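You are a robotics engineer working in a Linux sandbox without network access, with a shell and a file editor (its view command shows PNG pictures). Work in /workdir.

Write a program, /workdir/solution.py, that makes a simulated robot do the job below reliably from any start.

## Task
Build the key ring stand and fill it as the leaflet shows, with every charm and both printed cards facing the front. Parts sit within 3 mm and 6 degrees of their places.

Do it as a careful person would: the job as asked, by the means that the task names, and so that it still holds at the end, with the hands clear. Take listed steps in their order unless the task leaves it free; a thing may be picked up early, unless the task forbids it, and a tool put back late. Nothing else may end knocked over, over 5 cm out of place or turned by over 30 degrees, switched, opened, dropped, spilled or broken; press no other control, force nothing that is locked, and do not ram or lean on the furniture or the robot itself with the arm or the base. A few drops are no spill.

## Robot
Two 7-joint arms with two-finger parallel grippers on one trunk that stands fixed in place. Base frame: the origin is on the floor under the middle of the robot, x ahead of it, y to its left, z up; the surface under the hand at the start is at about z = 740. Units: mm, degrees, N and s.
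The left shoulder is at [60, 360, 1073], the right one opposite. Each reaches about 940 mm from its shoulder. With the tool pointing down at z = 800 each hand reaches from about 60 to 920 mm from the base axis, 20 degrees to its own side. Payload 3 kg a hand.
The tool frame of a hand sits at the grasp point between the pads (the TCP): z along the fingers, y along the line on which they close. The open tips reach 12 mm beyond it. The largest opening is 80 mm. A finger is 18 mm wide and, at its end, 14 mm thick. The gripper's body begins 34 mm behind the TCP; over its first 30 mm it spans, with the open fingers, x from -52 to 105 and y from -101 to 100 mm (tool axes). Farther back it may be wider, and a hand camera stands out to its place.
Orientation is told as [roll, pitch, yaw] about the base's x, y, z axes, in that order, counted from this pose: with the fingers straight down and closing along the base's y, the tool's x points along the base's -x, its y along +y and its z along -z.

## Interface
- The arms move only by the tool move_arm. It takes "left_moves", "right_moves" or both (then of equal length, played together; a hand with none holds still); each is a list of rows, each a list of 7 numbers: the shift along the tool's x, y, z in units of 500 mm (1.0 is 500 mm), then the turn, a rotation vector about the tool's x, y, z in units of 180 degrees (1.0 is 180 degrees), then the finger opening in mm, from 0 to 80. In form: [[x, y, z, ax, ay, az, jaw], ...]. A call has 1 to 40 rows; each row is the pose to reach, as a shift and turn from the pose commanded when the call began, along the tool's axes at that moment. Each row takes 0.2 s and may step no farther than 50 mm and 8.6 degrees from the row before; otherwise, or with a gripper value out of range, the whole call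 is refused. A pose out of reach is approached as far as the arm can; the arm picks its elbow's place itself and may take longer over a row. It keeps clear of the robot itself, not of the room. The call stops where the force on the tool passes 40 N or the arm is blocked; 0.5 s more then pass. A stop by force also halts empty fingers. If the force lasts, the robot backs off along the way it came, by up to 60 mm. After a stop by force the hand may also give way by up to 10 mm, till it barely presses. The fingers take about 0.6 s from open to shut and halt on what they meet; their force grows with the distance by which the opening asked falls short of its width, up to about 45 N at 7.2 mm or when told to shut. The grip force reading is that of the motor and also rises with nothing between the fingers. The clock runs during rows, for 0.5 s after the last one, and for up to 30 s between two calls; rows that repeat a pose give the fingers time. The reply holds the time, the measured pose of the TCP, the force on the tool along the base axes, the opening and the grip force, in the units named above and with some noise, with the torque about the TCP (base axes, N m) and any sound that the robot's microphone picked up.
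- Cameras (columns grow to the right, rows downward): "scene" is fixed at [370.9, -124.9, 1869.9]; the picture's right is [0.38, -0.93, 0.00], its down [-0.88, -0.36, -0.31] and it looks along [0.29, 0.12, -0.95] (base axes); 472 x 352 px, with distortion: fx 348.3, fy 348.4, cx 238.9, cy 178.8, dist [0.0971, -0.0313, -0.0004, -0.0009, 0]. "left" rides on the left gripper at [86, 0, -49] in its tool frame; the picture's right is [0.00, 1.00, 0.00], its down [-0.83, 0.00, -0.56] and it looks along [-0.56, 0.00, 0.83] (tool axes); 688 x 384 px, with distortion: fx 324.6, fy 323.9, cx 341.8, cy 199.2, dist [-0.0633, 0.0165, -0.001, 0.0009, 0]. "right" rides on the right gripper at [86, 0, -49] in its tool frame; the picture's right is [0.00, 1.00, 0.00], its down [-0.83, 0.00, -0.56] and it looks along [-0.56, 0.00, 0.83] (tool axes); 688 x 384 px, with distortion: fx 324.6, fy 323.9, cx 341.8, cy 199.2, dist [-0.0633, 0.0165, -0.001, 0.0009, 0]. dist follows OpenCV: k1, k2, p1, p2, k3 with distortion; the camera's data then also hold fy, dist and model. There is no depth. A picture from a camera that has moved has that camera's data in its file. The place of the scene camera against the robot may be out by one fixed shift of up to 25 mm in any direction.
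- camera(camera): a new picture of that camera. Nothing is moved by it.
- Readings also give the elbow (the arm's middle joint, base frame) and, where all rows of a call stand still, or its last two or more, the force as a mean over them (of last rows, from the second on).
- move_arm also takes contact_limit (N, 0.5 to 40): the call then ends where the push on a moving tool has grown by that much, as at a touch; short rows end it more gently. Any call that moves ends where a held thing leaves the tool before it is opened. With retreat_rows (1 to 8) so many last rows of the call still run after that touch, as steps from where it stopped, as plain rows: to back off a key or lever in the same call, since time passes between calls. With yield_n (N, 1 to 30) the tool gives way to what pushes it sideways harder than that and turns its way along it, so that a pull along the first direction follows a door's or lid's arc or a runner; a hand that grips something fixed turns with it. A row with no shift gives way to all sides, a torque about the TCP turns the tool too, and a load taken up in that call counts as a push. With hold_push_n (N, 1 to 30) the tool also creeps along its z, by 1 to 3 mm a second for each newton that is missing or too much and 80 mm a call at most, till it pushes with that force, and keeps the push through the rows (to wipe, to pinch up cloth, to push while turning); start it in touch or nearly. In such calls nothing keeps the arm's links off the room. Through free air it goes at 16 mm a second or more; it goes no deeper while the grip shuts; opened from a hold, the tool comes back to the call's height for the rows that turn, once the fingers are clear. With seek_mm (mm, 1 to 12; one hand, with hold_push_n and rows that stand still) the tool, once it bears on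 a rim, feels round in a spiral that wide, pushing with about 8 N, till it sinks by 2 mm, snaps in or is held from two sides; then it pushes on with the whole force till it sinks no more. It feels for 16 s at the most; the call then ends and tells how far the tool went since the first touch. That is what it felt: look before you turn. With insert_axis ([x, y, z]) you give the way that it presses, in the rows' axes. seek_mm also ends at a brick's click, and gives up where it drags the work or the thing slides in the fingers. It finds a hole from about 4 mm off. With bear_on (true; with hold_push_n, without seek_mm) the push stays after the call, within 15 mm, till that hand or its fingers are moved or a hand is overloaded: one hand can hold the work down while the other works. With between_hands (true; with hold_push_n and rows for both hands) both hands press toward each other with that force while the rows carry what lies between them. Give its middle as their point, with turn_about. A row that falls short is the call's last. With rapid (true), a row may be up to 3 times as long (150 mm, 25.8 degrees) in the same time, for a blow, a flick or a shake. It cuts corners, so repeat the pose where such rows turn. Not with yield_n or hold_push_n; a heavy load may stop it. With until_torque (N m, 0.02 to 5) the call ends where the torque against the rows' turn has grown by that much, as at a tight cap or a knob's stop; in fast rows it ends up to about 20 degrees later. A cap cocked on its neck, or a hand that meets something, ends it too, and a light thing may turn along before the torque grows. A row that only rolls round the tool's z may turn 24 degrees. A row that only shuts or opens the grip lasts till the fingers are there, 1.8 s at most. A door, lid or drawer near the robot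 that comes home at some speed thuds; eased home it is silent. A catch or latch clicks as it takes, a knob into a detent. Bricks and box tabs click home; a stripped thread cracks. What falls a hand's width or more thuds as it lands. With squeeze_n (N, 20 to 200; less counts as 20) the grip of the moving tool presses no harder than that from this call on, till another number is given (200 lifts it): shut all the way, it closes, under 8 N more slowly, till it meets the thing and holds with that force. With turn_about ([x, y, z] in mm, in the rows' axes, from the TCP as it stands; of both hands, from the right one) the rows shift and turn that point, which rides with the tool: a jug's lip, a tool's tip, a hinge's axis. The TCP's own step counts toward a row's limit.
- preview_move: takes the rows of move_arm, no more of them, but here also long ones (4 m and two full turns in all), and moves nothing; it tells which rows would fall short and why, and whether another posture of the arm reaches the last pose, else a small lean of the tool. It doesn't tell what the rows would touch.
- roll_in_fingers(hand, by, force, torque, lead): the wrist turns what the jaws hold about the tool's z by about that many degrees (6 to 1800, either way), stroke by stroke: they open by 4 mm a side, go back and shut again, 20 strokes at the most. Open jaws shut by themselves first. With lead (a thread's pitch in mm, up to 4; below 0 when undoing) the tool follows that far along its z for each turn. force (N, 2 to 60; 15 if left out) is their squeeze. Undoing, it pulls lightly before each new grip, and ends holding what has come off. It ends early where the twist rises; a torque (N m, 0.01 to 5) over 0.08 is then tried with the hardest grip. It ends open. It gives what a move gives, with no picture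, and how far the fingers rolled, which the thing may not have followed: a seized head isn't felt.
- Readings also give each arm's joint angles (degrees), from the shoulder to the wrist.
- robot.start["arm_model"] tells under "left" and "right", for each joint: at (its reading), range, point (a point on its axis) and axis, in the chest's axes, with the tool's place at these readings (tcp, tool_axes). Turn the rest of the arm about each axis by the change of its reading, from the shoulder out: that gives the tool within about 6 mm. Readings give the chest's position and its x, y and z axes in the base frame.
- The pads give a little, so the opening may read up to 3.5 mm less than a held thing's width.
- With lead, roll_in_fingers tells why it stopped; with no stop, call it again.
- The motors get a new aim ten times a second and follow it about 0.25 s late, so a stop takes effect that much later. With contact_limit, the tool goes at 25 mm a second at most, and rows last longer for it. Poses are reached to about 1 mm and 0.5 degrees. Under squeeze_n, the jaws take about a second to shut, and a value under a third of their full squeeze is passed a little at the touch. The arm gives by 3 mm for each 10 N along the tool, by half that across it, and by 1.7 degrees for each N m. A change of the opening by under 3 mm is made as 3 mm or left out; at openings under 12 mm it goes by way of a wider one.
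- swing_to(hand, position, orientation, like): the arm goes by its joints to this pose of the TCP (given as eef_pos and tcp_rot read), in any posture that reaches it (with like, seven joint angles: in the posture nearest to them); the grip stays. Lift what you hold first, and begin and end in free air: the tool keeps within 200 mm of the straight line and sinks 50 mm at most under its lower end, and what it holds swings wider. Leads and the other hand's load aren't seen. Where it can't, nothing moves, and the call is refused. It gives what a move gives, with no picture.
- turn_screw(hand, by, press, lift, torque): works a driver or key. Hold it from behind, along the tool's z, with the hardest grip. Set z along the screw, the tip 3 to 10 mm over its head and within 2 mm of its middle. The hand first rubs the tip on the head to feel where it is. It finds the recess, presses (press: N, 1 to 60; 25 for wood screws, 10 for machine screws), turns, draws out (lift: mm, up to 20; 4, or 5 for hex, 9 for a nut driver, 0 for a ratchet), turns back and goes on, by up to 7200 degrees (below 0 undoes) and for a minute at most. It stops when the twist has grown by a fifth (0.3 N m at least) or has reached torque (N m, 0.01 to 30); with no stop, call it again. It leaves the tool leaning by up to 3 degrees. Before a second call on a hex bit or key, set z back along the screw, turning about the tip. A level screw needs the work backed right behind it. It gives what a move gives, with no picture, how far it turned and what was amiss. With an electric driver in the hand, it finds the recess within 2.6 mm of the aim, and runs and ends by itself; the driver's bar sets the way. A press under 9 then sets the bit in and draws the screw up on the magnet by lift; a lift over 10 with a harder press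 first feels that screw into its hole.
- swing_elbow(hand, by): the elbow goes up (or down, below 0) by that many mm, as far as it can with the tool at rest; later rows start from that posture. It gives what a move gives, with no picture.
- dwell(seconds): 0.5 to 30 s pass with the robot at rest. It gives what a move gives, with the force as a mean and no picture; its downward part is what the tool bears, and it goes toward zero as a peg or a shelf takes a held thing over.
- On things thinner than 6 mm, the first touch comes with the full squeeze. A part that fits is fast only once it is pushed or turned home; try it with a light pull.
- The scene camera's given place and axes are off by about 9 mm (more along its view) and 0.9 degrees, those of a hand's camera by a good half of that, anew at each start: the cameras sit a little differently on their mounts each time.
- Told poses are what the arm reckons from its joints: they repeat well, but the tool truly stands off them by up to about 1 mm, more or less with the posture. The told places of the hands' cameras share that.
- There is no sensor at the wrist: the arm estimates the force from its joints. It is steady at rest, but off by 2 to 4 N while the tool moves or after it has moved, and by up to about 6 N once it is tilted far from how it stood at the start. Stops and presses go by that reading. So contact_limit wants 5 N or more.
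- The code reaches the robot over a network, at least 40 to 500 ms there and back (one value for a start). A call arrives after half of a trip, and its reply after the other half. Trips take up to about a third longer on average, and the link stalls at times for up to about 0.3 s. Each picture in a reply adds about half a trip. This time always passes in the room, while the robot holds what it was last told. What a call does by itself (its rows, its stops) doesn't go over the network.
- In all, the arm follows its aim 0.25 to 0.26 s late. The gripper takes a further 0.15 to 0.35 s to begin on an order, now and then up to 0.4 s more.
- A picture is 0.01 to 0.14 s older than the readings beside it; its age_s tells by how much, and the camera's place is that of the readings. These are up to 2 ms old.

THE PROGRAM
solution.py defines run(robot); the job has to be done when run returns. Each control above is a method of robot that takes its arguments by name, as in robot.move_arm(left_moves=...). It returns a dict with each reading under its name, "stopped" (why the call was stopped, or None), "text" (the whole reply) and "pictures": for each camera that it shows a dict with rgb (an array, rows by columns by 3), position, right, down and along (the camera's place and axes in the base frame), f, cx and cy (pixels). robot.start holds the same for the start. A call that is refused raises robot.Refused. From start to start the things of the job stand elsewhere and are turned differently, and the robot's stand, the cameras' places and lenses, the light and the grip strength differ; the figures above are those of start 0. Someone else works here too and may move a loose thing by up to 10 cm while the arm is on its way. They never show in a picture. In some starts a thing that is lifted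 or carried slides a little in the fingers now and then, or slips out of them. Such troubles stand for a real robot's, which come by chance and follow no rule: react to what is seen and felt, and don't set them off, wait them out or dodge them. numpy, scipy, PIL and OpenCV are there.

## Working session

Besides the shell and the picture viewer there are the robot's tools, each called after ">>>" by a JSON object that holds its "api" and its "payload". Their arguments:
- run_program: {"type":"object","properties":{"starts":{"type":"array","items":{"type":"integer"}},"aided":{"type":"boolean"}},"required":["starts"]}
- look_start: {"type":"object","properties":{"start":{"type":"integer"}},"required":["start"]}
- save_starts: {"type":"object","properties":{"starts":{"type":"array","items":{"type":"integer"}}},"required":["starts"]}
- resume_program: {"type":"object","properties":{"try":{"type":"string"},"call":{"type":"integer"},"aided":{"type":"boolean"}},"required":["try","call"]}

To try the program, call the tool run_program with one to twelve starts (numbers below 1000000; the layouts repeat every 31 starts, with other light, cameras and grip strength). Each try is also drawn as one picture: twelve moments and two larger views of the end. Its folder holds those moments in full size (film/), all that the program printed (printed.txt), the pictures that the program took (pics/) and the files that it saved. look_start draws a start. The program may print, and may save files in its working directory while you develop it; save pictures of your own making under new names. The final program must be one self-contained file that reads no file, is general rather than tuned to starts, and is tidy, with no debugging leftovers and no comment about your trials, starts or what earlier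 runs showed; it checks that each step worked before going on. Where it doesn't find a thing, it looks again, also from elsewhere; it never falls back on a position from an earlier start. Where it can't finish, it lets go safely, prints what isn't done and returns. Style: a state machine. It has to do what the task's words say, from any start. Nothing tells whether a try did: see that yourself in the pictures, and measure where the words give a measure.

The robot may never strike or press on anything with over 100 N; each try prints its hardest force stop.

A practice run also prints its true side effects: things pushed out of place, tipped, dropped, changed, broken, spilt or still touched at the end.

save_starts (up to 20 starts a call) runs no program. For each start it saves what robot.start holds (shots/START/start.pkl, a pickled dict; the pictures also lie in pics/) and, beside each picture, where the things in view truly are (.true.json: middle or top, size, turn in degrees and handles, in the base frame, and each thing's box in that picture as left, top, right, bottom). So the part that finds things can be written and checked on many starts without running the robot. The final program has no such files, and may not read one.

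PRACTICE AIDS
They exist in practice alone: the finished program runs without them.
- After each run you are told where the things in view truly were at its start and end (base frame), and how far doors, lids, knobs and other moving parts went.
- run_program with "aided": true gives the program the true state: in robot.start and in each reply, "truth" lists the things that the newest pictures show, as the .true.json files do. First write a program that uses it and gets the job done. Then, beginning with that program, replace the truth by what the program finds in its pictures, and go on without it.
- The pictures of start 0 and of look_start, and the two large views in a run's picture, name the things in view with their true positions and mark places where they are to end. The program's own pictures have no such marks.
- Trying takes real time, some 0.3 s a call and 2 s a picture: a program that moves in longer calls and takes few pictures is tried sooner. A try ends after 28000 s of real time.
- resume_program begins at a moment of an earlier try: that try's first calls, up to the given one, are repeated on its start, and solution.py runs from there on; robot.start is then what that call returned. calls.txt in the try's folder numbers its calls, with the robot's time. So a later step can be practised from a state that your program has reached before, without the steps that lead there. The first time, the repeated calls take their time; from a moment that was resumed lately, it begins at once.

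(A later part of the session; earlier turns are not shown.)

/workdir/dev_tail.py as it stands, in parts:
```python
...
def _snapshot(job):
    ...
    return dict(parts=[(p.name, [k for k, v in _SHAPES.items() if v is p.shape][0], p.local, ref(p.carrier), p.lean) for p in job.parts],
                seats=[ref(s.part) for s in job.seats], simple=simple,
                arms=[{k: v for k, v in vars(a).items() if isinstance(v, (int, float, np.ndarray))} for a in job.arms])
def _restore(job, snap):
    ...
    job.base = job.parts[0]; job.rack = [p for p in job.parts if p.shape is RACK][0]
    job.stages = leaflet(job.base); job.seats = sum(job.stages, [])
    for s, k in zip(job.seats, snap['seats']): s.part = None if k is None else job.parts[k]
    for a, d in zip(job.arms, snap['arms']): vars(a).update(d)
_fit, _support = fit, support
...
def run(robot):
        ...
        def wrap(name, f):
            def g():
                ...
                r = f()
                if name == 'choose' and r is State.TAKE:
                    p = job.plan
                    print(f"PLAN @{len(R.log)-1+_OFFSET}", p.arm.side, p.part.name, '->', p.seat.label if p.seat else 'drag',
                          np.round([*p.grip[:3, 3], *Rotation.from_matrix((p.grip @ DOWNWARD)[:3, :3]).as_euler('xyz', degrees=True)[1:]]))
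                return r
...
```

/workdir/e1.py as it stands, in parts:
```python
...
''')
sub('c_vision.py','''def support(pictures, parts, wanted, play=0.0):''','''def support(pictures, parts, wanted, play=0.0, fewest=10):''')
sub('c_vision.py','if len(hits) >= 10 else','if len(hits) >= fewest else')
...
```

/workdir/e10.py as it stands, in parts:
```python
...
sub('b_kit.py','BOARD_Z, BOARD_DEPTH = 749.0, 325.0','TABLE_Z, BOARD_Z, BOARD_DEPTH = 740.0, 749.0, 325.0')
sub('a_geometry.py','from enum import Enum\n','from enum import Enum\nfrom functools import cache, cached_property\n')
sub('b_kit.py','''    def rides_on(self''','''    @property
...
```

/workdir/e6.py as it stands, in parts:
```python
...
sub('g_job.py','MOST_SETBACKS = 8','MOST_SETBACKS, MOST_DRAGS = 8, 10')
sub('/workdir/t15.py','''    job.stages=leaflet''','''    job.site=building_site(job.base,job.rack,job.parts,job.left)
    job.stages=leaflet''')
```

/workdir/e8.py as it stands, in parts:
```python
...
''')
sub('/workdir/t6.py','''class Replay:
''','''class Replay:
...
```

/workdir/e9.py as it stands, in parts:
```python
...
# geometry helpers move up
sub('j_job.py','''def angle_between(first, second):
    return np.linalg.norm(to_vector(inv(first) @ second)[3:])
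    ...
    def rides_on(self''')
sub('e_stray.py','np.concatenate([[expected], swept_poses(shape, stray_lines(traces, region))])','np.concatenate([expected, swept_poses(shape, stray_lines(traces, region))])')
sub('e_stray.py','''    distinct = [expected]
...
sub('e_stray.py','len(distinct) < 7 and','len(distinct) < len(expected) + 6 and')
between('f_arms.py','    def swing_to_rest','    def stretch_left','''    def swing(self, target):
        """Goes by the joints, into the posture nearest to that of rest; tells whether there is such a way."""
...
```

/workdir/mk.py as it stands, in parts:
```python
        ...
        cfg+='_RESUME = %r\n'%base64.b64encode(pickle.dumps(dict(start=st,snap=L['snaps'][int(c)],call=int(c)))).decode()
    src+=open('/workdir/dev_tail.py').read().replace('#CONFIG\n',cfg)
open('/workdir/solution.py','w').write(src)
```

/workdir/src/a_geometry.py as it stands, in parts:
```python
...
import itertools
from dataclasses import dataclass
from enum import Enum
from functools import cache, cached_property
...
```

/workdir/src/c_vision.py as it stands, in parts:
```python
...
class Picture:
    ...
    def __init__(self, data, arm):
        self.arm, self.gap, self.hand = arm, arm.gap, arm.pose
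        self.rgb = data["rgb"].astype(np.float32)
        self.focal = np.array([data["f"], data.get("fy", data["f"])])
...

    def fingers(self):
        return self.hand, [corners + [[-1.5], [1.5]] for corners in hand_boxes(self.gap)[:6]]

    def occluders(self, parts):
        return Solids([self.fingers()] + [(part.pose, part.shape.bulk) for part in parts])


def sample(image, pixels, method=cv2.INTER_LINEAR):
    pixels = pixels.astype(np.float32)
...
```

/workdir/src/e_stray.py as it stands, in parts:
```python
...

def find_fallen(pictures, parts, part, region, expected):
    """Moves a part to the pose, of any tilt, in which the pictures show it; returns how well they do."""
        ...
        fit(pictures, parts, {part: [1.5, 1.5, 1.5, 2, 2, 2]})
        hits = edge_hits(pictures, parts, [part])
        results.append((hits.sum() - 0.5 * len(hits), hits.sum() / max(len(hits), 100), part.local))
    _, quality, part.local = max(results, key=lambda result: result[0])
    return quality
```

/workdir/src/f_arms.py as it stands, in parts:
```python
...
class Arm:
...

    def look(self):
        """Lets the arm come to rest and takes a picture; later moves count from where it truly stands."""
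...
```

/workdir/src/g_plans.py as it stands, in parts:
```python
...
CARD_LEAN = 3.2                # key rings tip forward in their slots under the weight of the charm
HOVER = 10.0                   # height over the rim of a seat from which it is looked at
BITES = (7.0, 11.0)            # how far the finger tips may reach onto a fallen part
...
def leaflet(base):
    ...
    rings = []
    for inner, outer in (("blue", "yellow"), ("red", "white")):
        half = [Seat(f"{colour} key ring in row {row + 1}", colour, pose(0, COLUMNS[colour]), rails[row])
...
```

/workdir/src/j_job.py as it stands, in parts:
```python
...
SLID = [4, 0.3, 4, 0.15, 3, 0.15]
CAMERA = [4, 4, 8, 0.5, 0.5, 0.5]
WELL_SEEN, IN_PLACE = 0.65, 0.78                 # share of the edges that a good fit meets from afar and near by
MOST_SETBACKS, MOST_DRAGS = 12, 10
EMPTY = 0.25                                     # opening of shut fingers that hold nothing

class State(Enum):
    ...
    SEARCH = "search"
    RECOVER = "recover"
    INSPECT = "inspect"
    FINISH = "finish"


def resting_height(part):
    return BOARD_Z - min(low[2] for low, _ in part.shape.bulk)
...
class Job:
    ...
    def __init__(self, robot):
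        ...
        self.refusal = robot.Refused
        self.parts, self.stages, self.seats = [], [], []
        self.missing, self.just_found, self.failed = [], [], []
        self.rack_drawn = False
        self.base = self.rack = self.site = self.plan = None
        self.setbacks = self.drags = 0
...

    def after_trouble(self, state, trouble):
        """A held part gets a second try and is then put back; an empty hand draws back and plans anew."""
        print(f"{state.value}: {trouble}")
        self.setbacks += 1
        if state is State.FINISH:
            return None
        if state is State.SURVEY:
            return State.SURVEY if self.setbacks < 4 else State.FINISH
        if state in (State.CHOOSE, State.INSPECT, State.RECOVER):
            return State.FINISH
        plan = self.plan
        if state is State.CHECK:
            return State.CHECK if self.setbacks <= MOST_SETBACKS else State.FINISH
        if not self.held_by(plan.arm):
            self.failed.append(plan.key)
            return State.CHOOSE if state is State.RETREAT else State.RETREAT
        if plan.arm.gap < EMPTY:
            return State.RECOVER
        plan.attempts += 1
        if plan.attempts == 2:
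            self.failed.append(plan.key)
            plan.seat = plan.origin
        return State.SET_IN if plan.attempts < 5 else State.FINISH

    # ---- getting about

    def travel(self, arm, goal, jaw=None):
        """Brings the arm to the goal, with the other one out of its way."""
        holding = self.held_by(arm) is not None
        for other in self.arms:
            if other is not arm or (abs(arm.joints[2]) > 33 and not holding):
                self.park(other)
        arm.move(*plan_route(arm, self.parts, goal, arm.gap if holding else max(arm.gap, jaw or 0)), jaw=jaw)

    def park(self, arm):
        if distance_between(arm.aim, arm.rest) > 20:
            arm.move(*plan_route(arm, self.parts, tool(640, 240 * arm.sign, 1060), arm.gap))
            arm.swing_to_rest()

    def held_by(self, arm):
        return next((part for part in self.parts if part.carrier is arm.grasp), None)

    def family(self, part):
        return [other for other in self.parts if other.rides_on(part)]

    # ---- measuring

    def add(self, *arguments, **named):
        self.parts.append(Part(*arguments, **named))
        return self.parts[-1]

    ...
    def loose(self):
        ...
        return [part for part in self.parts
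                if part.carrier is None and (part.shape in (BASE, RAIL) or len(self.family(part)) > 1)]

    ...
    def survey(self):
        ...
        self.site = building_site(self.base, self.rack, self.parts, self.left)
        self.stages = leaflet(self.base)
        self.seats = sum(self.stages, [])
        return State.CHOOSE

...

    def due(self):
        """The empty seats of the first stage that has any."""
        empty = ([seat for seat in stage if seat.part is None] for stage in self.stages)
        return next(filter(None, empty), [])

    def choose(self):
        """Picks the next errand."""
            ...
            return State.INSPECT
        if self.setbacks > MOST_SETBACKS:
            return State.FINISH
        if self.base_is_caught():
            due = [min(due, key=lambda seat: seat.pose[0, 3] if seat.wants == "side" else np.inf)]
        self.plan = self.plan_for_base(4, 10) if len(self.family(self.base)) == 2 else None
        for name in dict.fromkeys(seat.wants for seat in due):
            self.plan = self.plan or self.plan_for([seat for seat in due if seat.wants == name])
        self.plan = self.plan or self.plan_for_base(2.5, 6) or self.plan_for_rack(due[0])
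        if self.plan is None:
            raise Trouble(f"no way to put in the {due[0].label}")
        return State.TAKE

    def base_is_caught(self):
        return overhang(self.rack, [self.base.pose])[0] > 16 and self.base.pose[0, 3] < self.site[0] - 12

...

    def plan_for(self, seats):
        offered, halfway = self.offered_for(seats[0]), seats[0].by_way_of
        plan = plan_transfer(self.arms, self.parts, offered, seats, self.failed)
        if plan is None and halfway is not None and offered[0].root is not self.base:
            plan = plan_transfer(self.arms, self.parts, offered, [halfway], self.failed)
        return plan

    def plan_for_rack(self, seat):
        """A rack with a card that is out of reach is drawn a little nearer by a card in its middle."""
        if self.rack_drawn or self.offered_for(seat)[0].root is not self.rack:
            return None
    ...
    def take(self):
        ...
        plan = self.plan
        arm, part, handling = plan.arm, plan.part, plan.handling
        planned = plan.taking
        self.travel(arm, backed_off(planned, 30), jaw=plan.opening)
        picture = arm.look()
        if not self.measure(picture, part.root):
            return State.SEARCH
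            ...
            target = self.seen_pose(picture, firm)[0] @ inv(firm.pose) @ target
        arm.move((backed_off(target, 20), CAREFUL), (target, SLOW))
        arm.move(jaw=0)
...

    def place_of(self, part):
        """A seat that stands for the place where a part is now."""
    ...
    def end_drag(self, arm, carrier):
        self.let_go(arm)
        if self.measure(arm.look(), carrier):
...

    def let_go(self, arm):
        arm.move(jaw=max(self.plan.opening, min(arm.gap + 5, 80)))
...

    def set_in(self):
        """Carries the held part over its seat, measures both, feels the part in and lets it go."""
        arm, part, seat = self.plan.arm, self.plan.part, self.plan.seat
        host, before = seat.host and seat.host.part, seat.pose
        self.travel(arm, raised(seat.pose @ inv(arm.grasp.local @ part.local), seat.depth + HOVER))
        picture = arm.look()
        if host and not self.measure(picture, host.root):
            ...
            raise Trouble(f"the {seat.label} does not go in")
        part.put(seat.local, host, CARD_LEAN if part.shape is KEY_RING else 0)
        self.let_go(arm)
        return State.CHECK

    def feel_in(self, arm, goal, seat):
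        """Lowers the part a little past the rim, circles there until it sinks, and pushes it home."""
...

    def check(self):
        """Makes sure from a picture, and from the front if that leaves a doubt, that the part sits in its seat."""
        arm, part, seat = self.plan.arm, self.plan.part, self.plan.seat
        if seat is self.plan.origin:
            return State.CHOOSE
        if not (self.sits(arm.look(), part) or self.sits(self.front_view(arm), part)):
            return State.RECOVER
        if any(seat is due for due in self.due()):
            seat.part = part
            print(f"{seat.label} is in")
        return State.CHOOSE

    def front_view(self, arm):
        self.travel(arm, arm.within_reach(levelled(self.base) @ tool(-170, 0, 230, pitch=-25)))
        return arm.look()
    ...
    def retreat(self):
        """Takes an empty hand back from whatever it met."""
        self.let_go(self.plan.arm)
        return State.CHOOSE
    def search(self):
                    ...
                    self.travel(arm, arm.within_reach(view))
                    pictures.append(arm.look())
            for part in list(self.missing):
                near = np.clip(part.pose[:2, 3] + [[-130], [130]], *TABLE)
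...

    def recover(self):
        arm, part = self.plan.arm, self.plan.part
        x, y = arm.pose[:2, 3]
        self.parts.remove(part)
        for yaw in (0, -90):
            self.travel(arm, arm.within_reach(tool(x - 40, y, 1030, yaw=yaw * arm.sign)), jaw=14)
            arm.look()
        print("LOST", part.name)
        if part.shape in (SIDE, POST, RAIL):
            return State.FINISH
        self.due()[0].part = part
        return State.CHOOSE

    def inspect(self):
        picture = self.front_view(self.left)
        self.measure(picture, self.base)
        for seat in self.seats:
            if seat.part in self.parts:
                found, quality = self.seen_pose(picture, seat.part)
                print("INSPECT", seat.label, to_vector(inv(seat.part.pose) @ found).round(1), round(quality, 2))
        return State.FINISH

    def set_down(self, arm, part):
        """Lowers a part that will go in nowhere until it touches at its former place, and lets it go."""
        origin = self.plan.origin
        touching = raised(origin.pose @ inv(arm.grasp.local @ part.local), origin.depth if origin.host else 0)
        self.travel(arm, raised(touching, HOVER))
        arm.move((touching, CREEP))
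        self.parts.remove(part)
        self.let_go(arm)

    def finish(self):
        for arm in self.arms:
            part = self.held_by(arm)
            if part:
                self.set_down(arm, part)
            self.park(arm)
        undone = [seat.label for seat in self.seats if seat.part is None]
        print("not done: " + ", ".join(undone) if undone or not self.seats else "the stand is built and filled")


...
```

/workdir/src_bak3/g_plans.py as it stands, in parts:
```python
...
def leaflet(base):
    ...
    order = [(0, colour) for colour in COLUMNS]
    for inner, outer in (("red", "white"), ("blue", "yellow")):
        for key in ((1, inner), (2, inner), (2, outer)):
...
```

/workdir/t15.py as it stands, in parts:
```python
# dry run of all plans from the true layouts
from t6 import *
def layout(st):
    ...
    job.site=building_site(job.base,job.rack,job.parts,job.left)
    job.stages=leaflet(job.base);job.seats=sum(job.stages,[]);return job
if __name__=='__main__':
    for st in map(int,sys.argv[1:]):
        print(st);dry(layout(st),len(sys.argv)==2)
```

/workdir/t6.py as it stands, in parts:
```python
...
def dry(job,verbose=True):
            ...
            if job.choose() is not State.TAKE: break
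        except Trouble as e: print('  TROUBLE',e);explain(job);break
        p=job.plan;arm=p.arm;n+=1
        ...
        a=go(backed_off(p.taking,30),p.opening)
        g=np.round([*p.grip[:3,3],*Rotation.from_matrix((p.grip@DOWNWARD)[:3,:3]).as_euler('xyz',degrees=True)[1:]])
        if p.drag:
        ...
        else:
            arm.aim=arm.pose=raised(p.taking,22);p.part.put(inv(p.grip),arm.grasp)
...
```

```bash
cd /workdir; cat > e11.py <<'EOF'
from ed import *
# pictures know the hands in view
between('c_vision.py','    def fingers(self):','def sample','''    def occluders(self, parts):
        return Solids(self.hands + [(part.pose, part.shape.bulk) for part in parts])


''')
sub('c_vision.py','''        self.arm, self.gap, self.hand = arm, arm.gap, arm.pose
''','''        self.arm, self.hand = arm, arm.pose
        self.hands = [arm.fingers()]
''')
sub('f_arms.py','''    def look(self):''','''    def fingers(self):
        """Where the fingers may block a view."""
        return self.pose, [corners + [[-1.5], [1.5]] for corners in hand_boxes(self.gap)[:6]]

    def look(self):''')
sub('e_stray.py','''        hits = edge_hits(pictures, parts, [part])
        results.append((hits.sum() - 0.5 * len(hits), hits.sum() / max(len(hits), 100), part.local))
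''','''        hits = edge_hits(pictures, parts, [part]) * lies_at_rest(part, others)
        results.append((hits.sum() - 0.5 * len(hits), hits.sum() / max(len(hits), 100), part.local))
''')
sub('e_stray.py','''def find_fallen(''','''def lies_at_rest(part, others):
    """Whether a part touches something without lying inside it."""
    return (Solids([(part.pose, part.shape.bulk)]).clearances(obstacles(others)).min() < 4
            and not any(other.shape.contains(apply(inv(other.pose), part.middle)) for other in others))


def find_fallen(''')
J='j_job.py'
sub(J,'''    RECOVER = "recover"
''','''    RECOVER = "recover"
    PICK_UP = "pick_up"
    EXAMINE = "examine"
    REGRIP = "regrip"
    HAND_OVER = "hand_over"
''')
sub(J,'self.parts, self.stages, self.seats = [], [], []','self.parts, self.seats = [], []')
sub(J,'self.site = self.plan = None','self.site = self.plan = self.relay = None')
sub(J,'''        self.stages = leaflet(self.base)
        self.seats = sum(self.stages, [])
''','''        self.seats = leaflet(self.base)
''')
between(J,'    def after_trouble','    # ---- getting about','''    def after_trouble(self, state, trouble):
        """A held part gets a second try and is then put back; an empty hand draws back and plans anew."""
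        print(f"{state.value}: {trouble}")
        self.setbacks += 1
        plan = self.plan
        if state is State.FINISH:
            return None
        if state is State.SURVEY:
            return State.SURVEY if self.setbacks < 4 else State.FINISH
        if state in (State.CHOOSE, State.INSPECT) or self.setbacks > MOST_SETBACKS:
            return State.FINISH
        if state in (State.CHECK, State.RECOVER):
            return state
        if not plan.part.held:
            self.failed.append(plan.key)
            return State.CHOOSE if state is State.RETREAT else State.RETREAT
        if plan.arm.gap < EMPTY:
            return State.RECOVER
        plan.attempts += 1
        if state in (State.PICK_UP, State.EXAMINE, State.REGRIP, State.HAND_OVER):
            return State.REGRIP if plan.attempts < 5 else State.FINISH
        if plan.attempts == 1 and plan.part.shape in CARDS:
            return State.EXAMINE
        if plan.attempts == 2:
            self.failed.append(plan.key)
            plan.seat = plan.part.origin
        return State.SET_IN if plan.attempts < 5 else State.FINISH

''')
between(J,'    def travel(','    def held_by','''    def travel(self, arm, goal, jaw=None):
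        """Brings the arm to the goal, with the other one out of its way."""
        holding = self.held_by(arm) is not None
        self.park(self.other(arm))
        if not holding and (abs(arm.joints[2]) > 33 or arm.aim[2, 2] > -0.25):
            self.park(arm)
        arm.move(*plan_route(arm, self.parts, goal, arm.gap if holding else max(arm.gap, jaw or 0)), jaw=jaw)

    def rise(self, arm):
        """Brings the arm up into free air."""
        if arm.aim[2, 3] < ALOFT:
            arm.move(*plan_route(arm, self.parts, tool(640, 240 * arm.sign, ALOFT + 10), arm.gap))

    def park(self, arm):
        """Going by the joints also undoes the elbow's creeping sideways as the wrist turns to and fro."""
        if distance_between(arm.aim, arm.rest) > 20:
            self.rise(arm)
            if not arm.swing(arm.rest):
                arm.move((arm.rest, FAST))

    def other(self, arm):
        return self.right if arm is self.left else self.left

''')
sub(J,'''EMPTY = 0.25 ''','''ALOFT = 1050.0                                   # over this height a hand is clear of everything
EMPTY = 0.25 ''')
sub(J,'''                if part.carrier is None and (part.shape in (BASE, RAIL) or len(self.family(part)) > 1)]''',
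'''                if part.carrier is None and not part.fallen and (part.shape in (BASE, RAIL) or len(self.family(part)) > 1)]''')
between(J,'    def due(self)','    def choose','''    def due(self):
        """The empty seats that wait for no other."""
        return [seat for seat in self.seats if seat.part is None and all(earlier.part for earlier in seat.after)]

''')
sub(J,'''        if self.setbacks > MOST_SETBACKS:
            return State.FINISH
        if self.base_is_caught():''','''        if self.base_is_caught():''')
sub(J,'''        for name in dict.fromkeys(seat.wants for seat in due):
            self.plan = self.plan or self.plan_for([seat for seat in due if seat.wants == name])
''','''        fallen = [part.name for part in self.parts if part.fallen]
        for name in sorted(dict.fromkeys(seat.wants for seat in due), key=lambda name: name not in fallen):
            self.plan = self.plan or self.plan_for([seat for seat in due if seat.wants == name])
''')
sub(J,'''            raise Trouble(f"no way to put in the {due[0].label}")
        return State.TAKE
''','''            raise Trouble(f"no way to put in the {due[0].label}")
        if self.plan.part.fallen:
            return State.PICK_UP if self.plan.part in self.just_found else State.RECOVER
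        return State.TAKE
''')
between(J,'    def plan_for(self','    def plan_for_rack','''    def plan_for(self, seats):
        """A fallen part goes first; a part that cannot go straight into its seat goes by way of another."""
        offered, halfway = self.offered_for(seats[0]), seats[0].by_way_of
        fallen, tidy = ([part for part in offered if part.fallen is wanted] for wanted in (True, False))
        choices = [transfers(self.arms, fallen, seats), *(pick_ups(self.arms, self.parts, part) for part in fallen),
                   transfers(self.arms, tidy, seats),
                   transfers(self.arms, [part for part in tidy if halfway and part.root is not self.base], [halfway])]
        return next(filter(None, (best_plan(self.parts, options, self.failed) for options in choices)), None)

''')
sub(J,'''        if self.rack_drawn or self.offered_for(seat)[0].root is not self.rack:''','''        if self.rack_drawn or not any(part.root is self.rack for part in self.offered_for(seat)):''')
sub(J,'arm, part, handling = plan.arm, plan.part, plan.handling\n        planned = plan.taking','arm, part, planned = plan.arm, plan.part, plan.taking')
between(J,'        arm.move((backed_off(target, 20), CAREFUL), (target, SLOW))','    def place_of','''        self.close_on(plan, target)
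        if plan.drag:
            return State.HOIST if part.root is self.base and self.base_is_caught() else State.DRAG
        part.origin = self.place_of(part)
        self.book(plan, target)
        arm.move((raised(target, SEAT_DEPTH + HOVER), SLOW))
        return State.SET_IN

    def close_on(self, plan, target):
        arm, play = plan.arm, 1.35 + plan.part.fallen * plan.grip.width / 4
        arm.move((backed_off(target, 20), CAREFUL), (target, SLOW))
        arm.move(jaw=0)
        if arm.gap < EMPTY or abs(arm.gap + 0.65 - plan.grip.width) > play:
            raise Trouble(f"the fingers did not close on the {plan.part.name}")

    def book(self, plan, target):
        """From now on the part counts as held by the plan's arm, whose fingers have shut near the target."""
        local = inv(plan.grip.pose)
        local[[0, 2], 3] += (inv(plan.arm.pose) @ target)[[0, 2], 3]
        plan.arm.grasp.local = np.eye(4)
        plan.part.put(local, plan.arm.grasp)
        self.plan = replace(plan, turn=0)

''')
sub('a_geometry.py','import dataclass\n','import dataclass, replace\n')
sub(J,'''        picture = arm.look()
        if host and not self.measure(picture, host.root):''','''        picture = self.look_holding(arm)
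        if host and not self.measure(picture, host.root):''')
sub(J,'''    def feel_in(''','''    def look_holding(self, arm):
        picture = arm.look()
        if self.plan.part.held and self.plan.arm.gap < EMPTY:
            raise Trouble(f"the {self.plan.part.name} is gone from the fingers")
        return picture

    def feel_in(''')
between(J,'    def check(self)','    def front_view','''    def check(self):
        """Makes sure from a picture, and from the front if that leaves a doubt, that the part sits in its seat."""
        arm, part, seat = self.plan.arm, self.plan.part, self.plan.seat
        if not (self.sits(arm.look(), part) or self.sits(self.front_view(arm), part)):
            return State.RECOVER
        self.tick_off(seat, part)
        return State.CHOOSE

    def tick_off(self, seat, part):
        if seat in self.due():
            seat.part = part
            print(f"{seat.label} is in")

''')
sub(J,'''        arm, part, seat = self.plan.arm, self.plan.part, self.plan.seat
        if not (self.sits''','''        arm, part, seat = self.plan.arm, self.plan.part, self.plan.seat
        if seat is part.origin and part.root is not self.base:
            return State.CHOOSE
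        if not (self.sits''')
sub(J,'CARD_LEAN if part.shape is KEY_RING else 0)\n        self.let_go','lean_of(part))\n        self.let_go')
sub(J,'''def resting_height''','''def lean_of(part):
    return CARD_LEAN if part.shape is KEY_RING else 0


def resting_height''')
sub(J,'''                    pictures.append(arm.look())
            for part in list(self.missing):''','''                    pictures.append(self.look_holding(arm))
            for part in list(self.missing):''')
between(J,'    def recover(self)','    def inspect','''    def recover(self):
        """Looks for a fallen part: where it was last, where it came from and was to go, and then all over."""
        part = self.plan.part
        seats = [seat for seat in (part.origin, self.plan.seat) if seat and seat.host]
        expected = [seat.pose @ tipped(lean_of(part)) for seat in seats] + [part.pose]
        last, origin = part.middle[:2], part.origin.pose[:2, 3]
        back = np.clip(origin - last, -40, 40) if part.held else 0
        part.put(part.pose, None, fallen=True)
        others, seen_from = [other for other in self.parts if other is not part], []
        for spot in (last + back, origin, *(place[:2, 3] for place in expected), *SEARCH_SPOTS):
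            if all(np.linalg.norm(spot - other) > 70 for other in seen_from):
                seen_from.append(spot)
                if self.find_near(spot, part, others, expected):
                    break
        else:
            print(f"the {part.name} is not to be found")
            self.parts = others
            return State.CHOOSE
        self.just_found = [part]
        for seat, place in zip(seats, expected):
            if part.shape.coincide(place, part.pose, 4):
                part.put(seat.local, seat.host.part, lean_of(part))
                self.tick_off(seat, part)
        return State.CHOOSE

    def find_near(self, spot, part, others, expected):
        """Looks at a spot from four sides; tells whether the fallen part lies there."""
        arm, size, pictures = self.left if spot[1] > -100 else self.right, np.ptp(part.shape.points, axis=0).max(), []
        part.local = pose(z=-ENDLESS)
        for yaw in (65, -20, -105, -190):
            view = arm.within_reach(tool(*spot, 940 if size < 150 else 1000, yaw=yaw * arm.sign))
            while room(obstacles(others), [view], 14)[0] < 20:
                view = arm.within_reach(raised(view, 15))
            self.travel(arm, view, jaw=14)
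            pictures.append(arm.look())
        fit(pictures, others, {other: LOOSE for other in others if other.carrier is None}, search=False)
        reach = 100 + size / 2
        region = np.array([[*(spot - reach), TABLE_Z - 5], [*(spot + reach), 1000]])
        return find_fallen(pictures, self.parts, part, region, expected) >= WELL_SEEN

    def pick_up(self):
        """Takes a fallen part as it lies."""
        plan, self.just_found = self.plan, []
        target = plan.taking
        self.travel(plan.arm, backed_off(target, 30), jaw=plan.opening)
        plan.arm.look()
        self.close_on(plan, target)
        self.book(plan, target)
        plan.arm.move((raised(target, SEAT_DEPTH + HOVER), SLOW))
        return State.EXAMINE if plan.part.shape in CARDS else State.REGRIP

    def examine(self):
        """Shows both faces of a held card to the other camera, to tell its place in the fingers and its front."""
        arm, part = self.plan.arm, self.plan.part
        looker, shown = self.other(arm), MEETING @ tool(y=60 * arm.sign, roll=-50 * arm.sign)
        view = tool(pitch=-30, yaw=90 * arm.sign)
        view[:3, 3] = apply(shown, np.array([0, 0, 30])) - apply(view @ looker.mount, np.array([0, 0, 190]))
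        self.park(looker)
        self.rise(arm)
        evidence = 0
        for spin in (0, 180):
            if not (arm.swing(shown @ pose(yaw=spin)) and (spin or looker.swing(view))):
                raise Trouble(f"the {part.name} cannot be shown to the other hand")
            picture = self.look_holding(looker)
            arm.read(arm.robot.dwell(seconds=0.5))
            picture.hands.append(arm.fingers())
            self.refit(picture, arm.grasp, HANDED, HANDED)
        looker.move((backed_off(view, 60), FAST))
        return State.REGRIP

    def regrip(self):
        """Goes on to the seat if the grip allows that; otherwise the other hand is to take the part over."""
        plan, part = self.plan, self.plan.part
        plan = self.plan = replace(plan, grip=Grip(inv(part.pose) @ plan.arm.pose, plan.grip.width, 0))
        due = [seat for seat in self.due() if seat.wants == part.name]
        for seats in (due, [seat.by_way_of for seat in due if seat.by_way_of]):
            setting = best_plan(self.parts, settings(plan, seats), self.failed)
            if setting:
                self.plan = replace(setting, attempts=plan.attempts)
                self.book(self.plan, plan.arm.pose)
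                self.park(self.other(plan.arm))
                if plan.arm.aim[2, 3] > ALOFT:
                    seated = setting.seat.pose @ setting.grip.pose
                    plan.arm.swing(plan.arm.within_reach(raised(seated, MEETING[2, 3] - seated[2, 3])))
                return State.SET_IN
        self.relay = plan_hand_over(plan, self.arms, self.parts, due + [seat.by_way_of for seat in due if seat.by_way_of], self.failed)
        if self.relay is None:
            raise Trouble(f"no way to grip the {part.name} anew")
        return State.HAND_OVER

    def hand_over(self):
        """Both hands meet in free air, and the empty one takes the part from the other."""
        giving, taking = self.plan, self.relay
        self.failed.append(taking.key)
        self.park(taking.arm)
        self.rise(giving.arm)
        for place in meetings(giving, taking)[:8]:
            if all(plan.arm.swing(place @ backed_off(plan.hold, STAND_OFF)) for plan in (giving, taking)):
                break
        else:
            raise Trouble(f"the hands cannot meet at the {giving.part.name}")
        giving.arm.move((place @ giving.hold, CAREFUL))
        try:
            taking.arm.move((backed_off(taking.taking, 30), CAREFUL), jaw=taking.opening)
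            self.look_holding(taking.arm)
            target = taking.taking
            self.close_on(taking, target)
            self.book(replace(taking, attempts=giving.attempts), target)
        finally:
            self.let_go(taking if self.plan is giving else giving, STAND_OFF)
        return State.REGRIP

''')
between(J,'    def let_go(self','    def set_in','''    def let_go(self, plan, by=30):
        plan.arm.move(jaw=max(plan.opening, min(plan.arm.gap + 5, 80)))
        plan.arm.move((backed_off(plan.arm.aim, by), CAREFUL))

''')
sub(J,'self.let_go(arm)','self.let_go(self.plan)',0)
sub(J,'self.let_go(self.plan.arm)','self.let_go(self.plan)',0)
sub(J,'origin = self.plan.origin','origin = part.origin')
sub(J,'''CAMERA = [''','''HANDED = [2, 2, 2, 1, 2, 1]
CAMERA = [''')
sub(J,'''ALOFT = ''','''SEARCH_SPOTS = np.array(list(itertools.product((600.0, 780.0), np.arange(-400, 401, 160.0))))
ALOFT = ''')
# dev tools
D='/workdir/dev_tail.py'
sub(D,'job.stages = leaflet(job.base); job.seats = sum(job.stages, [])','job.seats = leaflet(job.base)')
sub(D,"seats=[ref(s.part) for s in job.seats]","seats={s.label: ref(s.part) if s.part in job.parts else 0 for s in job.seats if s.part}, fallen=[p.fallen for p in job.parts],\n                origins=[p.origin and (p.origin.local, p.origin.host and ref(p.origin.host.part)) for p in job.parts], found=[ref(p) for p in job.just_found]")
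sub(D,"    for s, k in zip(job.seats, snap['seats']): s.part = None if k is None else job.parts[k]\n","""    if isinstance(snap['seats'], list):
        old = [s.label for s in job.seats[:8]] + [f'{c} key ring in row {r}' for c, r in zip('yellow blue red white red red white white blue blue yellow yellow'.split(), '111123322332')]
        snap = dict(snap, seats={l: k for l, k in zip(old, snap['seats']) if k is not None})
    for s in job.seats: s.part = job.parts[snap['seats'][s.label]] if s.label in snap['seats'] else None
    for p, f, o in zip(job.parts, snap.get('fallen', []), snap.get('origins', [])):
        p.fallen = f; p.origin = o and Seat('former place', p.name, o[0], None if o[1] is None else Seat('', '', None, part=job.parts[o[1]]))
    job.just_found = [job.parts[k] for k in snap.get('found', [])]
""")
sub(D,"if name == 'choose' and r is State.TAKE:\n                    p = job.plan","if r in (State.TAKE, State.PICK_UP, State.HAND_OVER) or name == 'regrip':\n                    p = job.relay if r is State.HAND_OVER else job.plan")
sub(D,"p.seat.label if p.seat else 'drag',","p.seat.label if p.seat else 'drag' if p.drag else 'free',")
sub(D,"np.round([*p.grip[:3, 3], *Rotation.from_matrix((p.grip @ DOWNWARD)[:3, :3]).as_euler('xyz', degrees=True)[1:]]))","np.round(p.grip.pose[:3, 3]), p.grip.pose[:3, 2], p.grip.width)")
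sub(D,"                if name == 'choose' and","                if name == 'choose' and",1) if False else None
sub(D,"                r = f()\n","""                r = f()
                if name == 'recover':
                    p = job.plan.part; print('FOUND', p.name, 'fallen' if p.fallen else 'seated', p.middle.round(), 'x', p.pose[:3, 0], 'z', p.pose[:3, 2])
""")
sub('/workdir/t15.py','job.stages=leaflet(job.base);job.seats=sum(job.stages,[])','job.seats=leaflet(job.base)')
T='/workdir/t6.py'
sub(T,'np.round([*p.grip[:3,3],*Rotation.from_matrix((p.grip@DOWNWARD)','np.round([*p.grip.pose[:3,3],*Rotation.from_matrix((p.grip.pose@DOWNWARD)')
sub(T,'inv(p.grip)','inv(p.grip.pose)');sub(T,'p.seat.pose@p.grip,','p.seat.pose@p.grip.pose,',0)
sub(T,"print('  TROUBLE',e);explain(job);break","print('  TROUBLE',e);break")
EOF
python e11.py; python mk.py; time python t15.py 0 | cut -c1-150
```

```text
0
   right side -> left side [-2.  0. 40.  0.  0.] [n16 top1060 r9 m35] [n25 top851 r10 m63] 0.2s
  drag right base [-2.  0. 40.  0.  0.] [n1 top839 r9 m118] 50 to [660.  -5.] 0 clear 11 0.8s
   right post -> post [  0. -25. 168.   0.  90.] [n18 top987 r10 m54] [n19 top1024 r10 m31] 0.3s
   right side -> right side [-2.  0. 40.  0.  0.] [n19 top985 r9 m39] [n19 top1016 r10 m55] 0.6s
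   right rail -> rail 1 [ 0.  0. -6.  0. 90.] [n17 top859 r12 m151] [n31 top910 r10 m149] 1.0s
   right rail -> rail 2 [   0. -104.   -6.    0.   90.] [n20 top951 r12 m145] [n13 top868 r6 m157] 1.0s
   right rail -> rail 3 [   0. -104.   -6.    0.   90.] [n12 top859 r12 m163] [n14 top896 r9 m112] 0.7s
   left sign -> sign [  0.   0.  42.   0. -90.] [n13 top1051 r16 m51] [n16 top1027 r10 m15] 0.2s
   left price card -> price card [  0.   0.  30.   0. -90.] [n13 top1035 r22 m12] [n20 top1007 r10 m18] 0.3s
   left yellow -> yellow key ring in row 1 [  0.   0.  52.   0. -90.] [n10 top872 r17 m178] [n13 top972 r10 m178] 0.2s
   left blue -> blue key ring in row 1 [  0.   0.  52.   0. -90.] [n8 top910 r17 m187] [n12 top946 r10 m155] 0.3s
   left white -> white key ring in row 1 [  0.   0.  52.   0. -90.] [n10 top910 r17 m159] [n16 top946 r10 m90] 0.2s
   left red -> red key ring in row 1 [  0.   0.  52.   0. -90.] [n16 top910 r17 m93] [n17 top946 r10 m124] 0.4s
   left blue -> yellow key ring in row 2 [  0.  11.  52.   0. -90.] [n18 top980 r17 m118] [n13 top950 r10 m144] 0.3s
   left blue -> blue key ring in row 2 [ 0. 27. 39. 70. 90.] [n34 top918 r14 m149] [n5 top916 r10 m184] 0.1s
   left blue -> yellow key ring in row 2 [  0.  11.  52.   0. -90.] [n37 top924 r17 m115] [n10 top950 r10 m112] 0.3s
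   left blue -> blue key ring in row 3 [ 0. 27. 39. 70. 90.] [n34 top918 r14 m149] [n7 top964 r2 m142] 0.2s
   left yellow -> yellow key ring in row 3 [  0.  11.  52.   0. -90.] [n33 top911 r8 m147] [n10 top958 r10 m99] 0.3s
   left yellow -> yellow key ring in row 2 [  0.  11.  52.   0. -90.] [n13 top966 r13 m98] [n13 top950 r10 m121] 0.3s
   left red -> white key ring in row 2 [  0. -11.  52.   0. -90.] [n6 top918 r8 m153] [n14 top974 r9 m41] 0.5s
   right red -> red key ring in row 2 [  0. -27.  39.  70. -90.] [n21 top1056 r15 m195] [n5 top916 r10 m186] 0.1s
   left red -> white key ring in row 2 [  0. -11.  52.   0. -90.] [n13 top1051 r17 m124] [n18 top1000 r9 m37] 0.5s
   right red -> red key ring in row 3 [  0. -27.  39.  70. -90.] [n21 top1056 r15 m195] [n7 top964 r2 m144] 0.3s
   left white -> white key ring in row 3 [  0. -11.  52.   0. -90.] [n13 top1051 r17 m198] [n18 top1002 r8 m4] 0.4s
   left white -> white key ring in row 2 [  0. -11.  52.   0. -90.] [n17 top1036 r11 m6] [n18 top1030 r9 m31] 0.6s
  ops 25 worst room/margin [1.76 4.48]
real	0m11.298s
user	0m17.870s
sys	0m0.148s
```

```bash
cd /workdir; nproc; sed -i 's/^HOVER = 10.0 /HOVER = 16.0 /' src/g_plans.py; export OMP_NUM_THREADS=1 OPENBLAS_NUM_THREADS=1; seq 0 30 | xargs -P 4 -I{} sh -c 'python t15.py {} {} 2>&1 | grep -E "TROUBLE|ops|Error" | head -2 | tr "\n" " " | sed "s/^/{} /"; echo' | sort -n | cut -c1-110
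```

```text
2
0   ops 25 worst room/margin [2.81 6.2 ]   ops 25 worst room/margin [2.81 6.2 ] 
1   ops 26 worst room/margin [2.81 8.15]   ops 26 worst room/margin [2.81 8.15] 
2   ops 26 worst room/margin [2.81 4.48]   ops 26 worst room/margin [2.81 4.48] 
3   ops 27 worst room/margin [   2.81 -100.  ]   ops 27 worst room/margin [   2.81 -100.  ] 
4   ops 25 worst room/margin [2.81 6.08]   ops 25 worst room/margin [2.81 6.08] 
5   ops 26 worst room/margin [ 2.81 12.3 ]   ops 26 worst room/margin [ 2.81 12.3 ] 
6   ops 25 worst room/margin [2.81 5.9 ]   ops 25 worst room/margin [2.81 5.9 ] 
7   ops 25 worst room/margin [2.81 6.12]   ops 25 worst room/margin [2.81 6.12] 
8   ops 27 worst room/margin [   2.81 -100.  ]   ops 27 worst room/margin [   2.81 -100.  ] 
9   ops 25 worst room/margin [2.81 6.1 ]   ops 25 worst room/margin [2.81 6.1 ] 
10   TROUBLE no way to put in the white key ring in row 2   ops 25 worst room/margin [2.81 6.01] 
11   ops 25 worst room/margin [2.81 5.94]   ops 25 worst room/margin [2.81 5.94] 
12   ops 26 worst room/margin [2.81 4.12]   ops 26 worst room/margin [2.81 4.12] 
13   ops 27 worst room/margin [2.81 5.18]   ops 27 worst room/margin [2.81 5.18] 
14   ops 25 worst room/margin [2.81 5.94]   ops 25 worst room/margin [2.81 5.94] 
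15   ops 25 worst room/margin [2.81 5.98]   ops 25 worst room/margin [2.81 5.98] 
16   ops 26 worst room/margin [2.5  5.07]   ops 26 worst room/margin [2.5  5.07] 
17   TROUBLE no way to put in the white key ring in row 2   ops 26 worst room/margin [2.81 4.69] 
18   ops 27 worst room/margin [2.81 5.47]   ops 27 worst room/margin [2.81 5.47] 
19   ops 27 worst room/margin [2.81 4.31]   ops 27 worst room/margin [2.81 4.31] 
20   ops 25 worst room/margin [2.81 5.89]   ops 25 worst room/margin [2.81 5.89] 
21   ops 25 worst room/margin [2.81 5.88]   ops 25 worst room/margin [2.81 5.88] 
22   ops 25 worst room/margin [2.81 5.94]   ops 25 worst room/margin [2.81 5.94] 
23   ops 25 worst room/margin [2.81 6.19]   ops 25 worst room/margin [2.81 6.19] 
24   ops 25 worst room/margin [2.81 5.8 ]   ops 25 worst room/margin [2.81 5.8 ] 
25   ops 27 worst room/margin [2.81 6.82]   ops 27 worst room/margin [2.81 6.82] 
26   ops 25 worst room/margin [2.81 6.  ]   ops 25 worst room/margin [2.81 6.  ] 
27   ops 25 worst room/margin [2.81 6.07]   ops 25 worst room/margin [2.81 6.07] 
28   ops 25 worst room/margin [2.81 5.81]   ops 25 worst room/margin [2.81 5.81] 
29   TROUBLE no way to put in the white key ring in row 2   ops 25 worst room/margin [2.81 5.82] 
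30   ops 25 worst room/margin [2.81 5.93]   ops 25 worst room/margin [2.81 5.93] 
```

```bash
cd /workdir; cat > t26.py <<'EOF'
from t15 import *
job=layout(int(sys.argv[1]));dry(job,False)
seat=job.due()[0];print(job.base.pose[:2,3],job.site)
for plan,cost in transfers(job.arms,job.offered_for(seat),[seat]):
    o,s=plan.stations();sol=obstacles(job.parts,plan.part)
    if plan.arm is job.left: print(plan.part.pose[:2,3],plan.grip.pose[:3,3],plan.grip.pose[:3,0],np.round([plan.arm.margin(t) for t in o+s]),np.r_[room(sol,o,14),room(sol,s,2)].round(1))
EOF
python t26.py 10;python t26.py 17
```

```text
  drag right base [-2.  0. 40.  0.  0.] [n1 top839 r9 m90] 9 to [660.   5.] 0 clear -1 0.4s
  drag left card rack [  0.   0.  52.   0. -90.] [n13 top1051 r17 m199] 4 to [667.5 270. ] 0 clear 12 0.1s
  TROUBLE no way to put in the white key ring in row 2
  ops 25 worst room/margin [2.81 6.01]
[660.   5.] [660.   5.]
[704.33 174.  ] [ 0.   0.  52.5] [-0.  1.  0.] [134. 135. 136.  62.  62. 136.  61.] [ 4.5  8.5  8.5 -1.5 -1.5  8.5  1.5]
[704.33 174.  ] [ 0.   0.  52.5] [-0. -1.  0.] [ 134.  135.  136. -100. -100.  136. -100.] [-14.9 -15.7 -14.5  -1.5  -1.5 -15.2   1.5]
[704.33 174.  ] [ 0.  11.  52.5] [-0.  1.  0.] [137. 138. 139.  69.  68. 139.  67.] [  8.   19.5  19.5 -12.5  -9.5  19.5  -9.5]
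[704.33 174.  ] [ 0.  11.  52.5] [-0. -1.  0.] [ 137.  138.  139. -100. -100.  139. -100.] [-14.9 -15.7 -14.5 -12.5  -9.5 -15.2  -9.5]
[704.33 174.  ] [  0.  -11.   52.5] [-0.  1.  0.] [131. 132. 133.  56.  55. 133.  54.] [-2.5 -2.5 -2.5  4.5  9.5 -2.5  9.5]
[704.33 174.  ] [  0.  -11.   52.5] [-0. -1.  0.] [ 131.  132.  133. -100. -100.  133. -100.] [-14.9 -15.7 -14.5   4.5   9.5 -15.2   9.5]
[704.33 174.  ] [ 0. 27. 39.] [-0.   -0.34  0.94] [133. 134. 134. 148. 154. 140. 153.] [  7.2  12.3  17.4 -37.5 -37.5  35.2 -27. ]
[704.33 174.  ] [  0. -27.  39.] [-0.    0.34  0.94] [  12.    5.   -2. -118. -128.   18. -115.] [-54.  -52.3 -47.1   8.   14.  -54.   18.3]
  drag right base [-2.  0. 40.  0.  0.] [n3 top839 r8 m43] 8 to [715.   5.] 0 clear 12 0.2s
  drag left card rack [  0.   0.  52.   0. -90.] [n13 top1051 r17 m214] 4 to [717.5 270. ] 0 clear 12 0.1s
  TROUBLE no way to put in the white key ring in row 2
  ops 26 worst room/margin [2.81 4.69]
[715.   5.] [715.   5.]
[754.33 174.  ] [ 0.   0.  52.5] [-0.  1.  0.] [86. 87. 87. 17. 17. 87. 16.] [ 4.5  8.5  8.5 -1.5 -1.5  8.5  1.5]
[754.33 174.  ] [ 0.   0.  52.5] [-0. -1.  0.] [  86.   87.   87. -100. -100.   87. -100.] [-16.4 -13.  -10.7  -1.5  -1.5 -10.7   1.5]
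[754.33 174.  ] [ 0.  11.  52.5] [-0.  1.  0.] [89. 90. 90. 24. 23. 90. 22.] [  8.   19.5  19.5 -12.5  -9.5  19.5  -9.5]
[754.33 174.  ] [ 0.  11.  52.5] [-0. -1.  0.] [  89.   90.   90. -100. -100.   90. -100.] [-16.4 -13.  -10.7 -12.5  -9.5 -10.7  -9.5]
[754.33 174.  ] [  0.  -11.   52.5] [-0.  1.  0.] [83. 84. 85. 11. 11. 85. 10.] [-2.5 -2.5 -2.5  4.5  9.5 -2.5  9.5]
[754.33 174.  ] [  0.  -11.   52.5] [-0. -1.  0.] [  83.   84.   85. -100. -100.   85. -100.] [ -9.9 -10.7 -10.7   4.5   9.5 -10.7   9.5]
[754.33 174.  ] [ 0. 27. 39.] [-0.   -0.34  0.94] [ 85.  86.  86.  98. 104.  92. 103.] [  7.2  12.3  17.4 -37.5 -37.5  35.2 -27. ]
[754.33 174.  ] [  0. -27.  39.] [-0.    0.34  0.94] [ -29.  -35.  -42. -153. -163.  -23. -151.] [-49.  -49.  -48.1   8.   14.  -54.   18.3]
```

```bash
cd /workdir; python - <<'EOF'
from ed import *
sub('g_plans.py','(("blue", "yellow"), ("red", "white"))','(("red", "white"), ("blue", "yellow"))')
EOF
sed -i 's/dry(layout(st),len(sys.argv)==2)/dry(layout(st),len(sys.argv)==2 and not os.environ.get("Q"))/; s/^from t6 import \*/from t6 import *\nimport os/' t15.py
cat > dryall.sh <<'EOF'
export OMP_NUM_THREADS=1 OPENBLAS_NUM_THREADS=1 Q=1; seq 0 30 | xargs -P 2 -I{} sh -c 'echo {} $(python t15.py {} 2>&1 | grep -E "TROUBLE|ops|Error" | head -2)' | sort -n | cut -c1-110 | awk '{printf "%s | ", $0} END {print ""}' | sed 's/worst room.margin//g'
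EOF
sh dryall.sh
cat > hook_drop.py <<'EOF'
def _drop(job, R, row):
    """practice only: opens the fingers in the given row of the carry"""
    arm, seat, part = job.plan.arm, job.plan.seat, job.plan.part
    goal = raised(seat.pose @ inv(arm.grasp.local @ part.local), seat.depth + HOVER)
    path = arm.path(*plan_route(arm, job.parts, goal, arm.gap))[:row + 4]
    rows = [[*map(float, to_vector(inv(arm.aim) @ t) / np.repeat([500, 180], 3)), 0.0 if k < row else float(job.plan.opening)] for k, t in enumerate(path)]
    arm.read(R.move_arm(**{arm.side + '_moves': rows})); arm.aim = path[-1]
    arm.move(jaw=0)
    print('DROPPED', part.name, 'row', row, 'at', path[min(row + 1, len(path) - 1)][:3, 3].round())
    raise Stopped('artificial drop')
def _HOOK(job, R):
    rng = np.random.default_rng(_SEED + int(R.start['left_eef_pos'][0] * 10))
    inner = job.set_in; dropped = []
    which = _WHICH(rng)
    def set_in():
        part = job.plan.part
        if part in dropped or not which(part, len(dropped)): return inner()
        dropped.append(part)
        _drop(job, R, int(rng.integers(*_ROWS)))
    job.set_in = set_in
EOF
(cat hook_drop.py; echo "_SEED=1;_ROWS=(2,6)
def _WHICH(rng): return lambda part,n: part.shape is KEY_RING") > h.py; python mk.py resume runs/023_start74 187 hook h.py stop 9
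```

```text
0 ops 25  [2.81 6.2 ] | 1 ops 26  [2.81 7.76] | 2 ops 26  [2.81 4.48] | 3 ops 27  [ 2.81 -100. ] | 4 ops 25  [2.81 6.08] | 5 ops 26  [ 2.81 12.3 ] | 6 ops 25  [2.81 5.9 ] | 7 ops 25  [2.81 6.12] | 8 ops 27  [ 2.81 -100. ] | 9 ops 25  [2.81 6.1 ] | 10 ops 25  [2.81 5.97] | 11 ops 25  [2.81 5.94] | 12 ops 26  [2.81 4.12] | 13 ops 27  [2.81 5.18] | 14 ops 25  [2.81 5.94] | 15 ops 25  [2.81 5.98] | 16 ops 26  [2.81 5.07] | 17 ops 27  [2.81 4.69] | 18 ops 27  [2.81 5.47] | 19 ops 27  [2.81 4.31] | 20 ops 25  [2.81 5.89] | 21 ops 25  [2.81 5.88] | 22 ops 25  [2.81 5.94] | 23 ops 25  [2.81 6.19] | 24 ops 25  [2.81 5.8 ] | 25 ops 27  [2.81 6.82] | 26 ops 25  [2.81 6. ] | 27 ops 25  [2.81 6.07] | 28 ops 25  [2.81 5.81] | 29 ops 25  [2.81 5.78] | 30 ops 25  [2.81 5.93] | 
snapshots at [25, 44, 66, 83, 100, 117, 134, 151, 170, 187, 204, 221, 238, 255, 274, 291, 310, 329, 348, 367, 386, 406, 423, 440, 457, 474, 491]
```

>>> {"api": "resume_program", "payload": {"try": "runs/023_start74", "call": 187}}

```text
start 74: the program ran to its end; ended at 633 s after 194 calls; force stops 0; side effects: none; picture: runs/026_start74/film.png
truly, at the start (base frame, mm): key ring stand base middle [728.0, -59.0, 759.0], turned 9.0 degrees; stepped side middle [795.0, -280.0, 802.0], turned -90.0 degrees; stepped side middle [795.0, -350.0, 802.0], turned -90.0 degrees; slotted rail middle [572.0, -375.0, 761.0], turned -90.0 degrees; slotted rail middle [629.0, -375.0, 761.0], turned -90.0 degrees; slotted rail middle [686.0, -375.0, 761.0], turned -90.0 degrees; carded pig key ring middle [659.0, 188.0, 791.0], turned -90.0 degrees; carded pig key ring middle [584.0, 252.0, 791.0], turned -90.0 degrees; carded pig key ring middle [734.0, 316.0, 791.0], turned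 -90.0 degrees; carded bear key ring middle [584.0, 124.0, 791.0], turned -90.0 degrees; carded bear key ring middle [734.0, 188.0, 791.0], turned -90.0 degrees; carded bear key ring middle [659.0, 316.0, 791.0], turned -90.0 degrees; carded cat key ring middle [584.0, 316.0, 791.0], turned -90.0 degrees; carded cat key ring middle [659.0, 124.0, 791.0], turned -90.0 degrees; carded cat key ring middle [734.0, 252.0, 791.0], turned -90.0 degrees; carded frog key ring middle [659.0, 252.0, 791.0], turned -90.0 degrees
truly, at the end (base frame, mm): key ring stand base middle [662.0, -57.0, 759.0], turned -90.0 degrees; stepped side middle [662.0, 28.0, 802.0], turned -90.0 degrees; stepped side middle [662.0, -142.0, 802.0], turned -90.0 degrees; slotted rail middle [614.0, -57.0, 795.0], turned 90.0 degrees; slotted rail middle [662.0, -57.0, 823.0], turned 90.0 degrees; slotted rail middle [710.0, -57.0, 851.0], turned -90.0 degrees; carded pig key ring middle [658.0, 188.0, 791.0], turned -90.0 degrees; carded pig key ring middle [619.0, 28.0, 829.0], turned 90.0 degrees; carded pig key ring middle [733.0, 316.0, 791.0], turned -90.0 degrees; carded bear key ring middle [583.0, 124.0, 791.0], turned -90.0 degrees; carded bear key ring middle [733.0, 188.0, 791.0], turned -90.0 degrees; carded cat key ring middle [607.0, -86.0, 829.0], turned -90.0 degrees; carded cat key ring middle [663.0, 124.0, 791.0], turned -90.0 degrees; carded frog key ring middle [613.0, 185.0, 762.0], turned -98.0 degrees; carded frog key ring middle [608.0, -143.0, 829.0], turned -90.0 degrees; carded frog key ring middle [632.0, 127.0, 779.0], turned -89.0 degrees
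DROPPED white row 3 at [593. 126. 908.]
set_in: artificial drop
FOUND white fallen [635. 126. 776.] x [ 0.6 -0.  -0.8] z [-0.8  -0.02 -0.6 ]
DROPPED white row 4 at [656. 186. 977.]
set_in: artificial drop
FOUND white fallen [614. 185. 767.] x [0.27 0.03 0.96] z [ 0.95 -0.15 -0.26]
FOUND white fallen [635. 127. 776.] x [-0.6  -0.03  0.8 ] z [-0.8  -0.02 -0.6 ]
DROPPED white row 3 at [730. 105. 979.]
set_in: artificial drop
FOUND white seated [737. 124. 792.] x [ 1.   -0.    0.06] z [-0.06  0.    1.  ]
DROPPED red row 3 at [594. 248. 908.]
set_in: artificial drop
FOUND red fallen [587. 311. 797.] x [ 1.   -0.    0.08] z [-0.08  0.35  0.93]
examine: stopped (left hand): the arm was blocked (forearm on something outside); the commanded pose is now the measured one
regrip: stopped (left hand): the arm was blocked (forearm on something outside); the commanded pose is now the measured one
DROPPED yellow row 2 at [592. 229. 928.]
set_in: artificial drop
FOUND yellow fallen [587. 256. 796.] x [-1.    0.01 -0.08] z [-0.07  0.24  0.97]
examine: the yellow cannot be shown to the other hand
END 633.2
```

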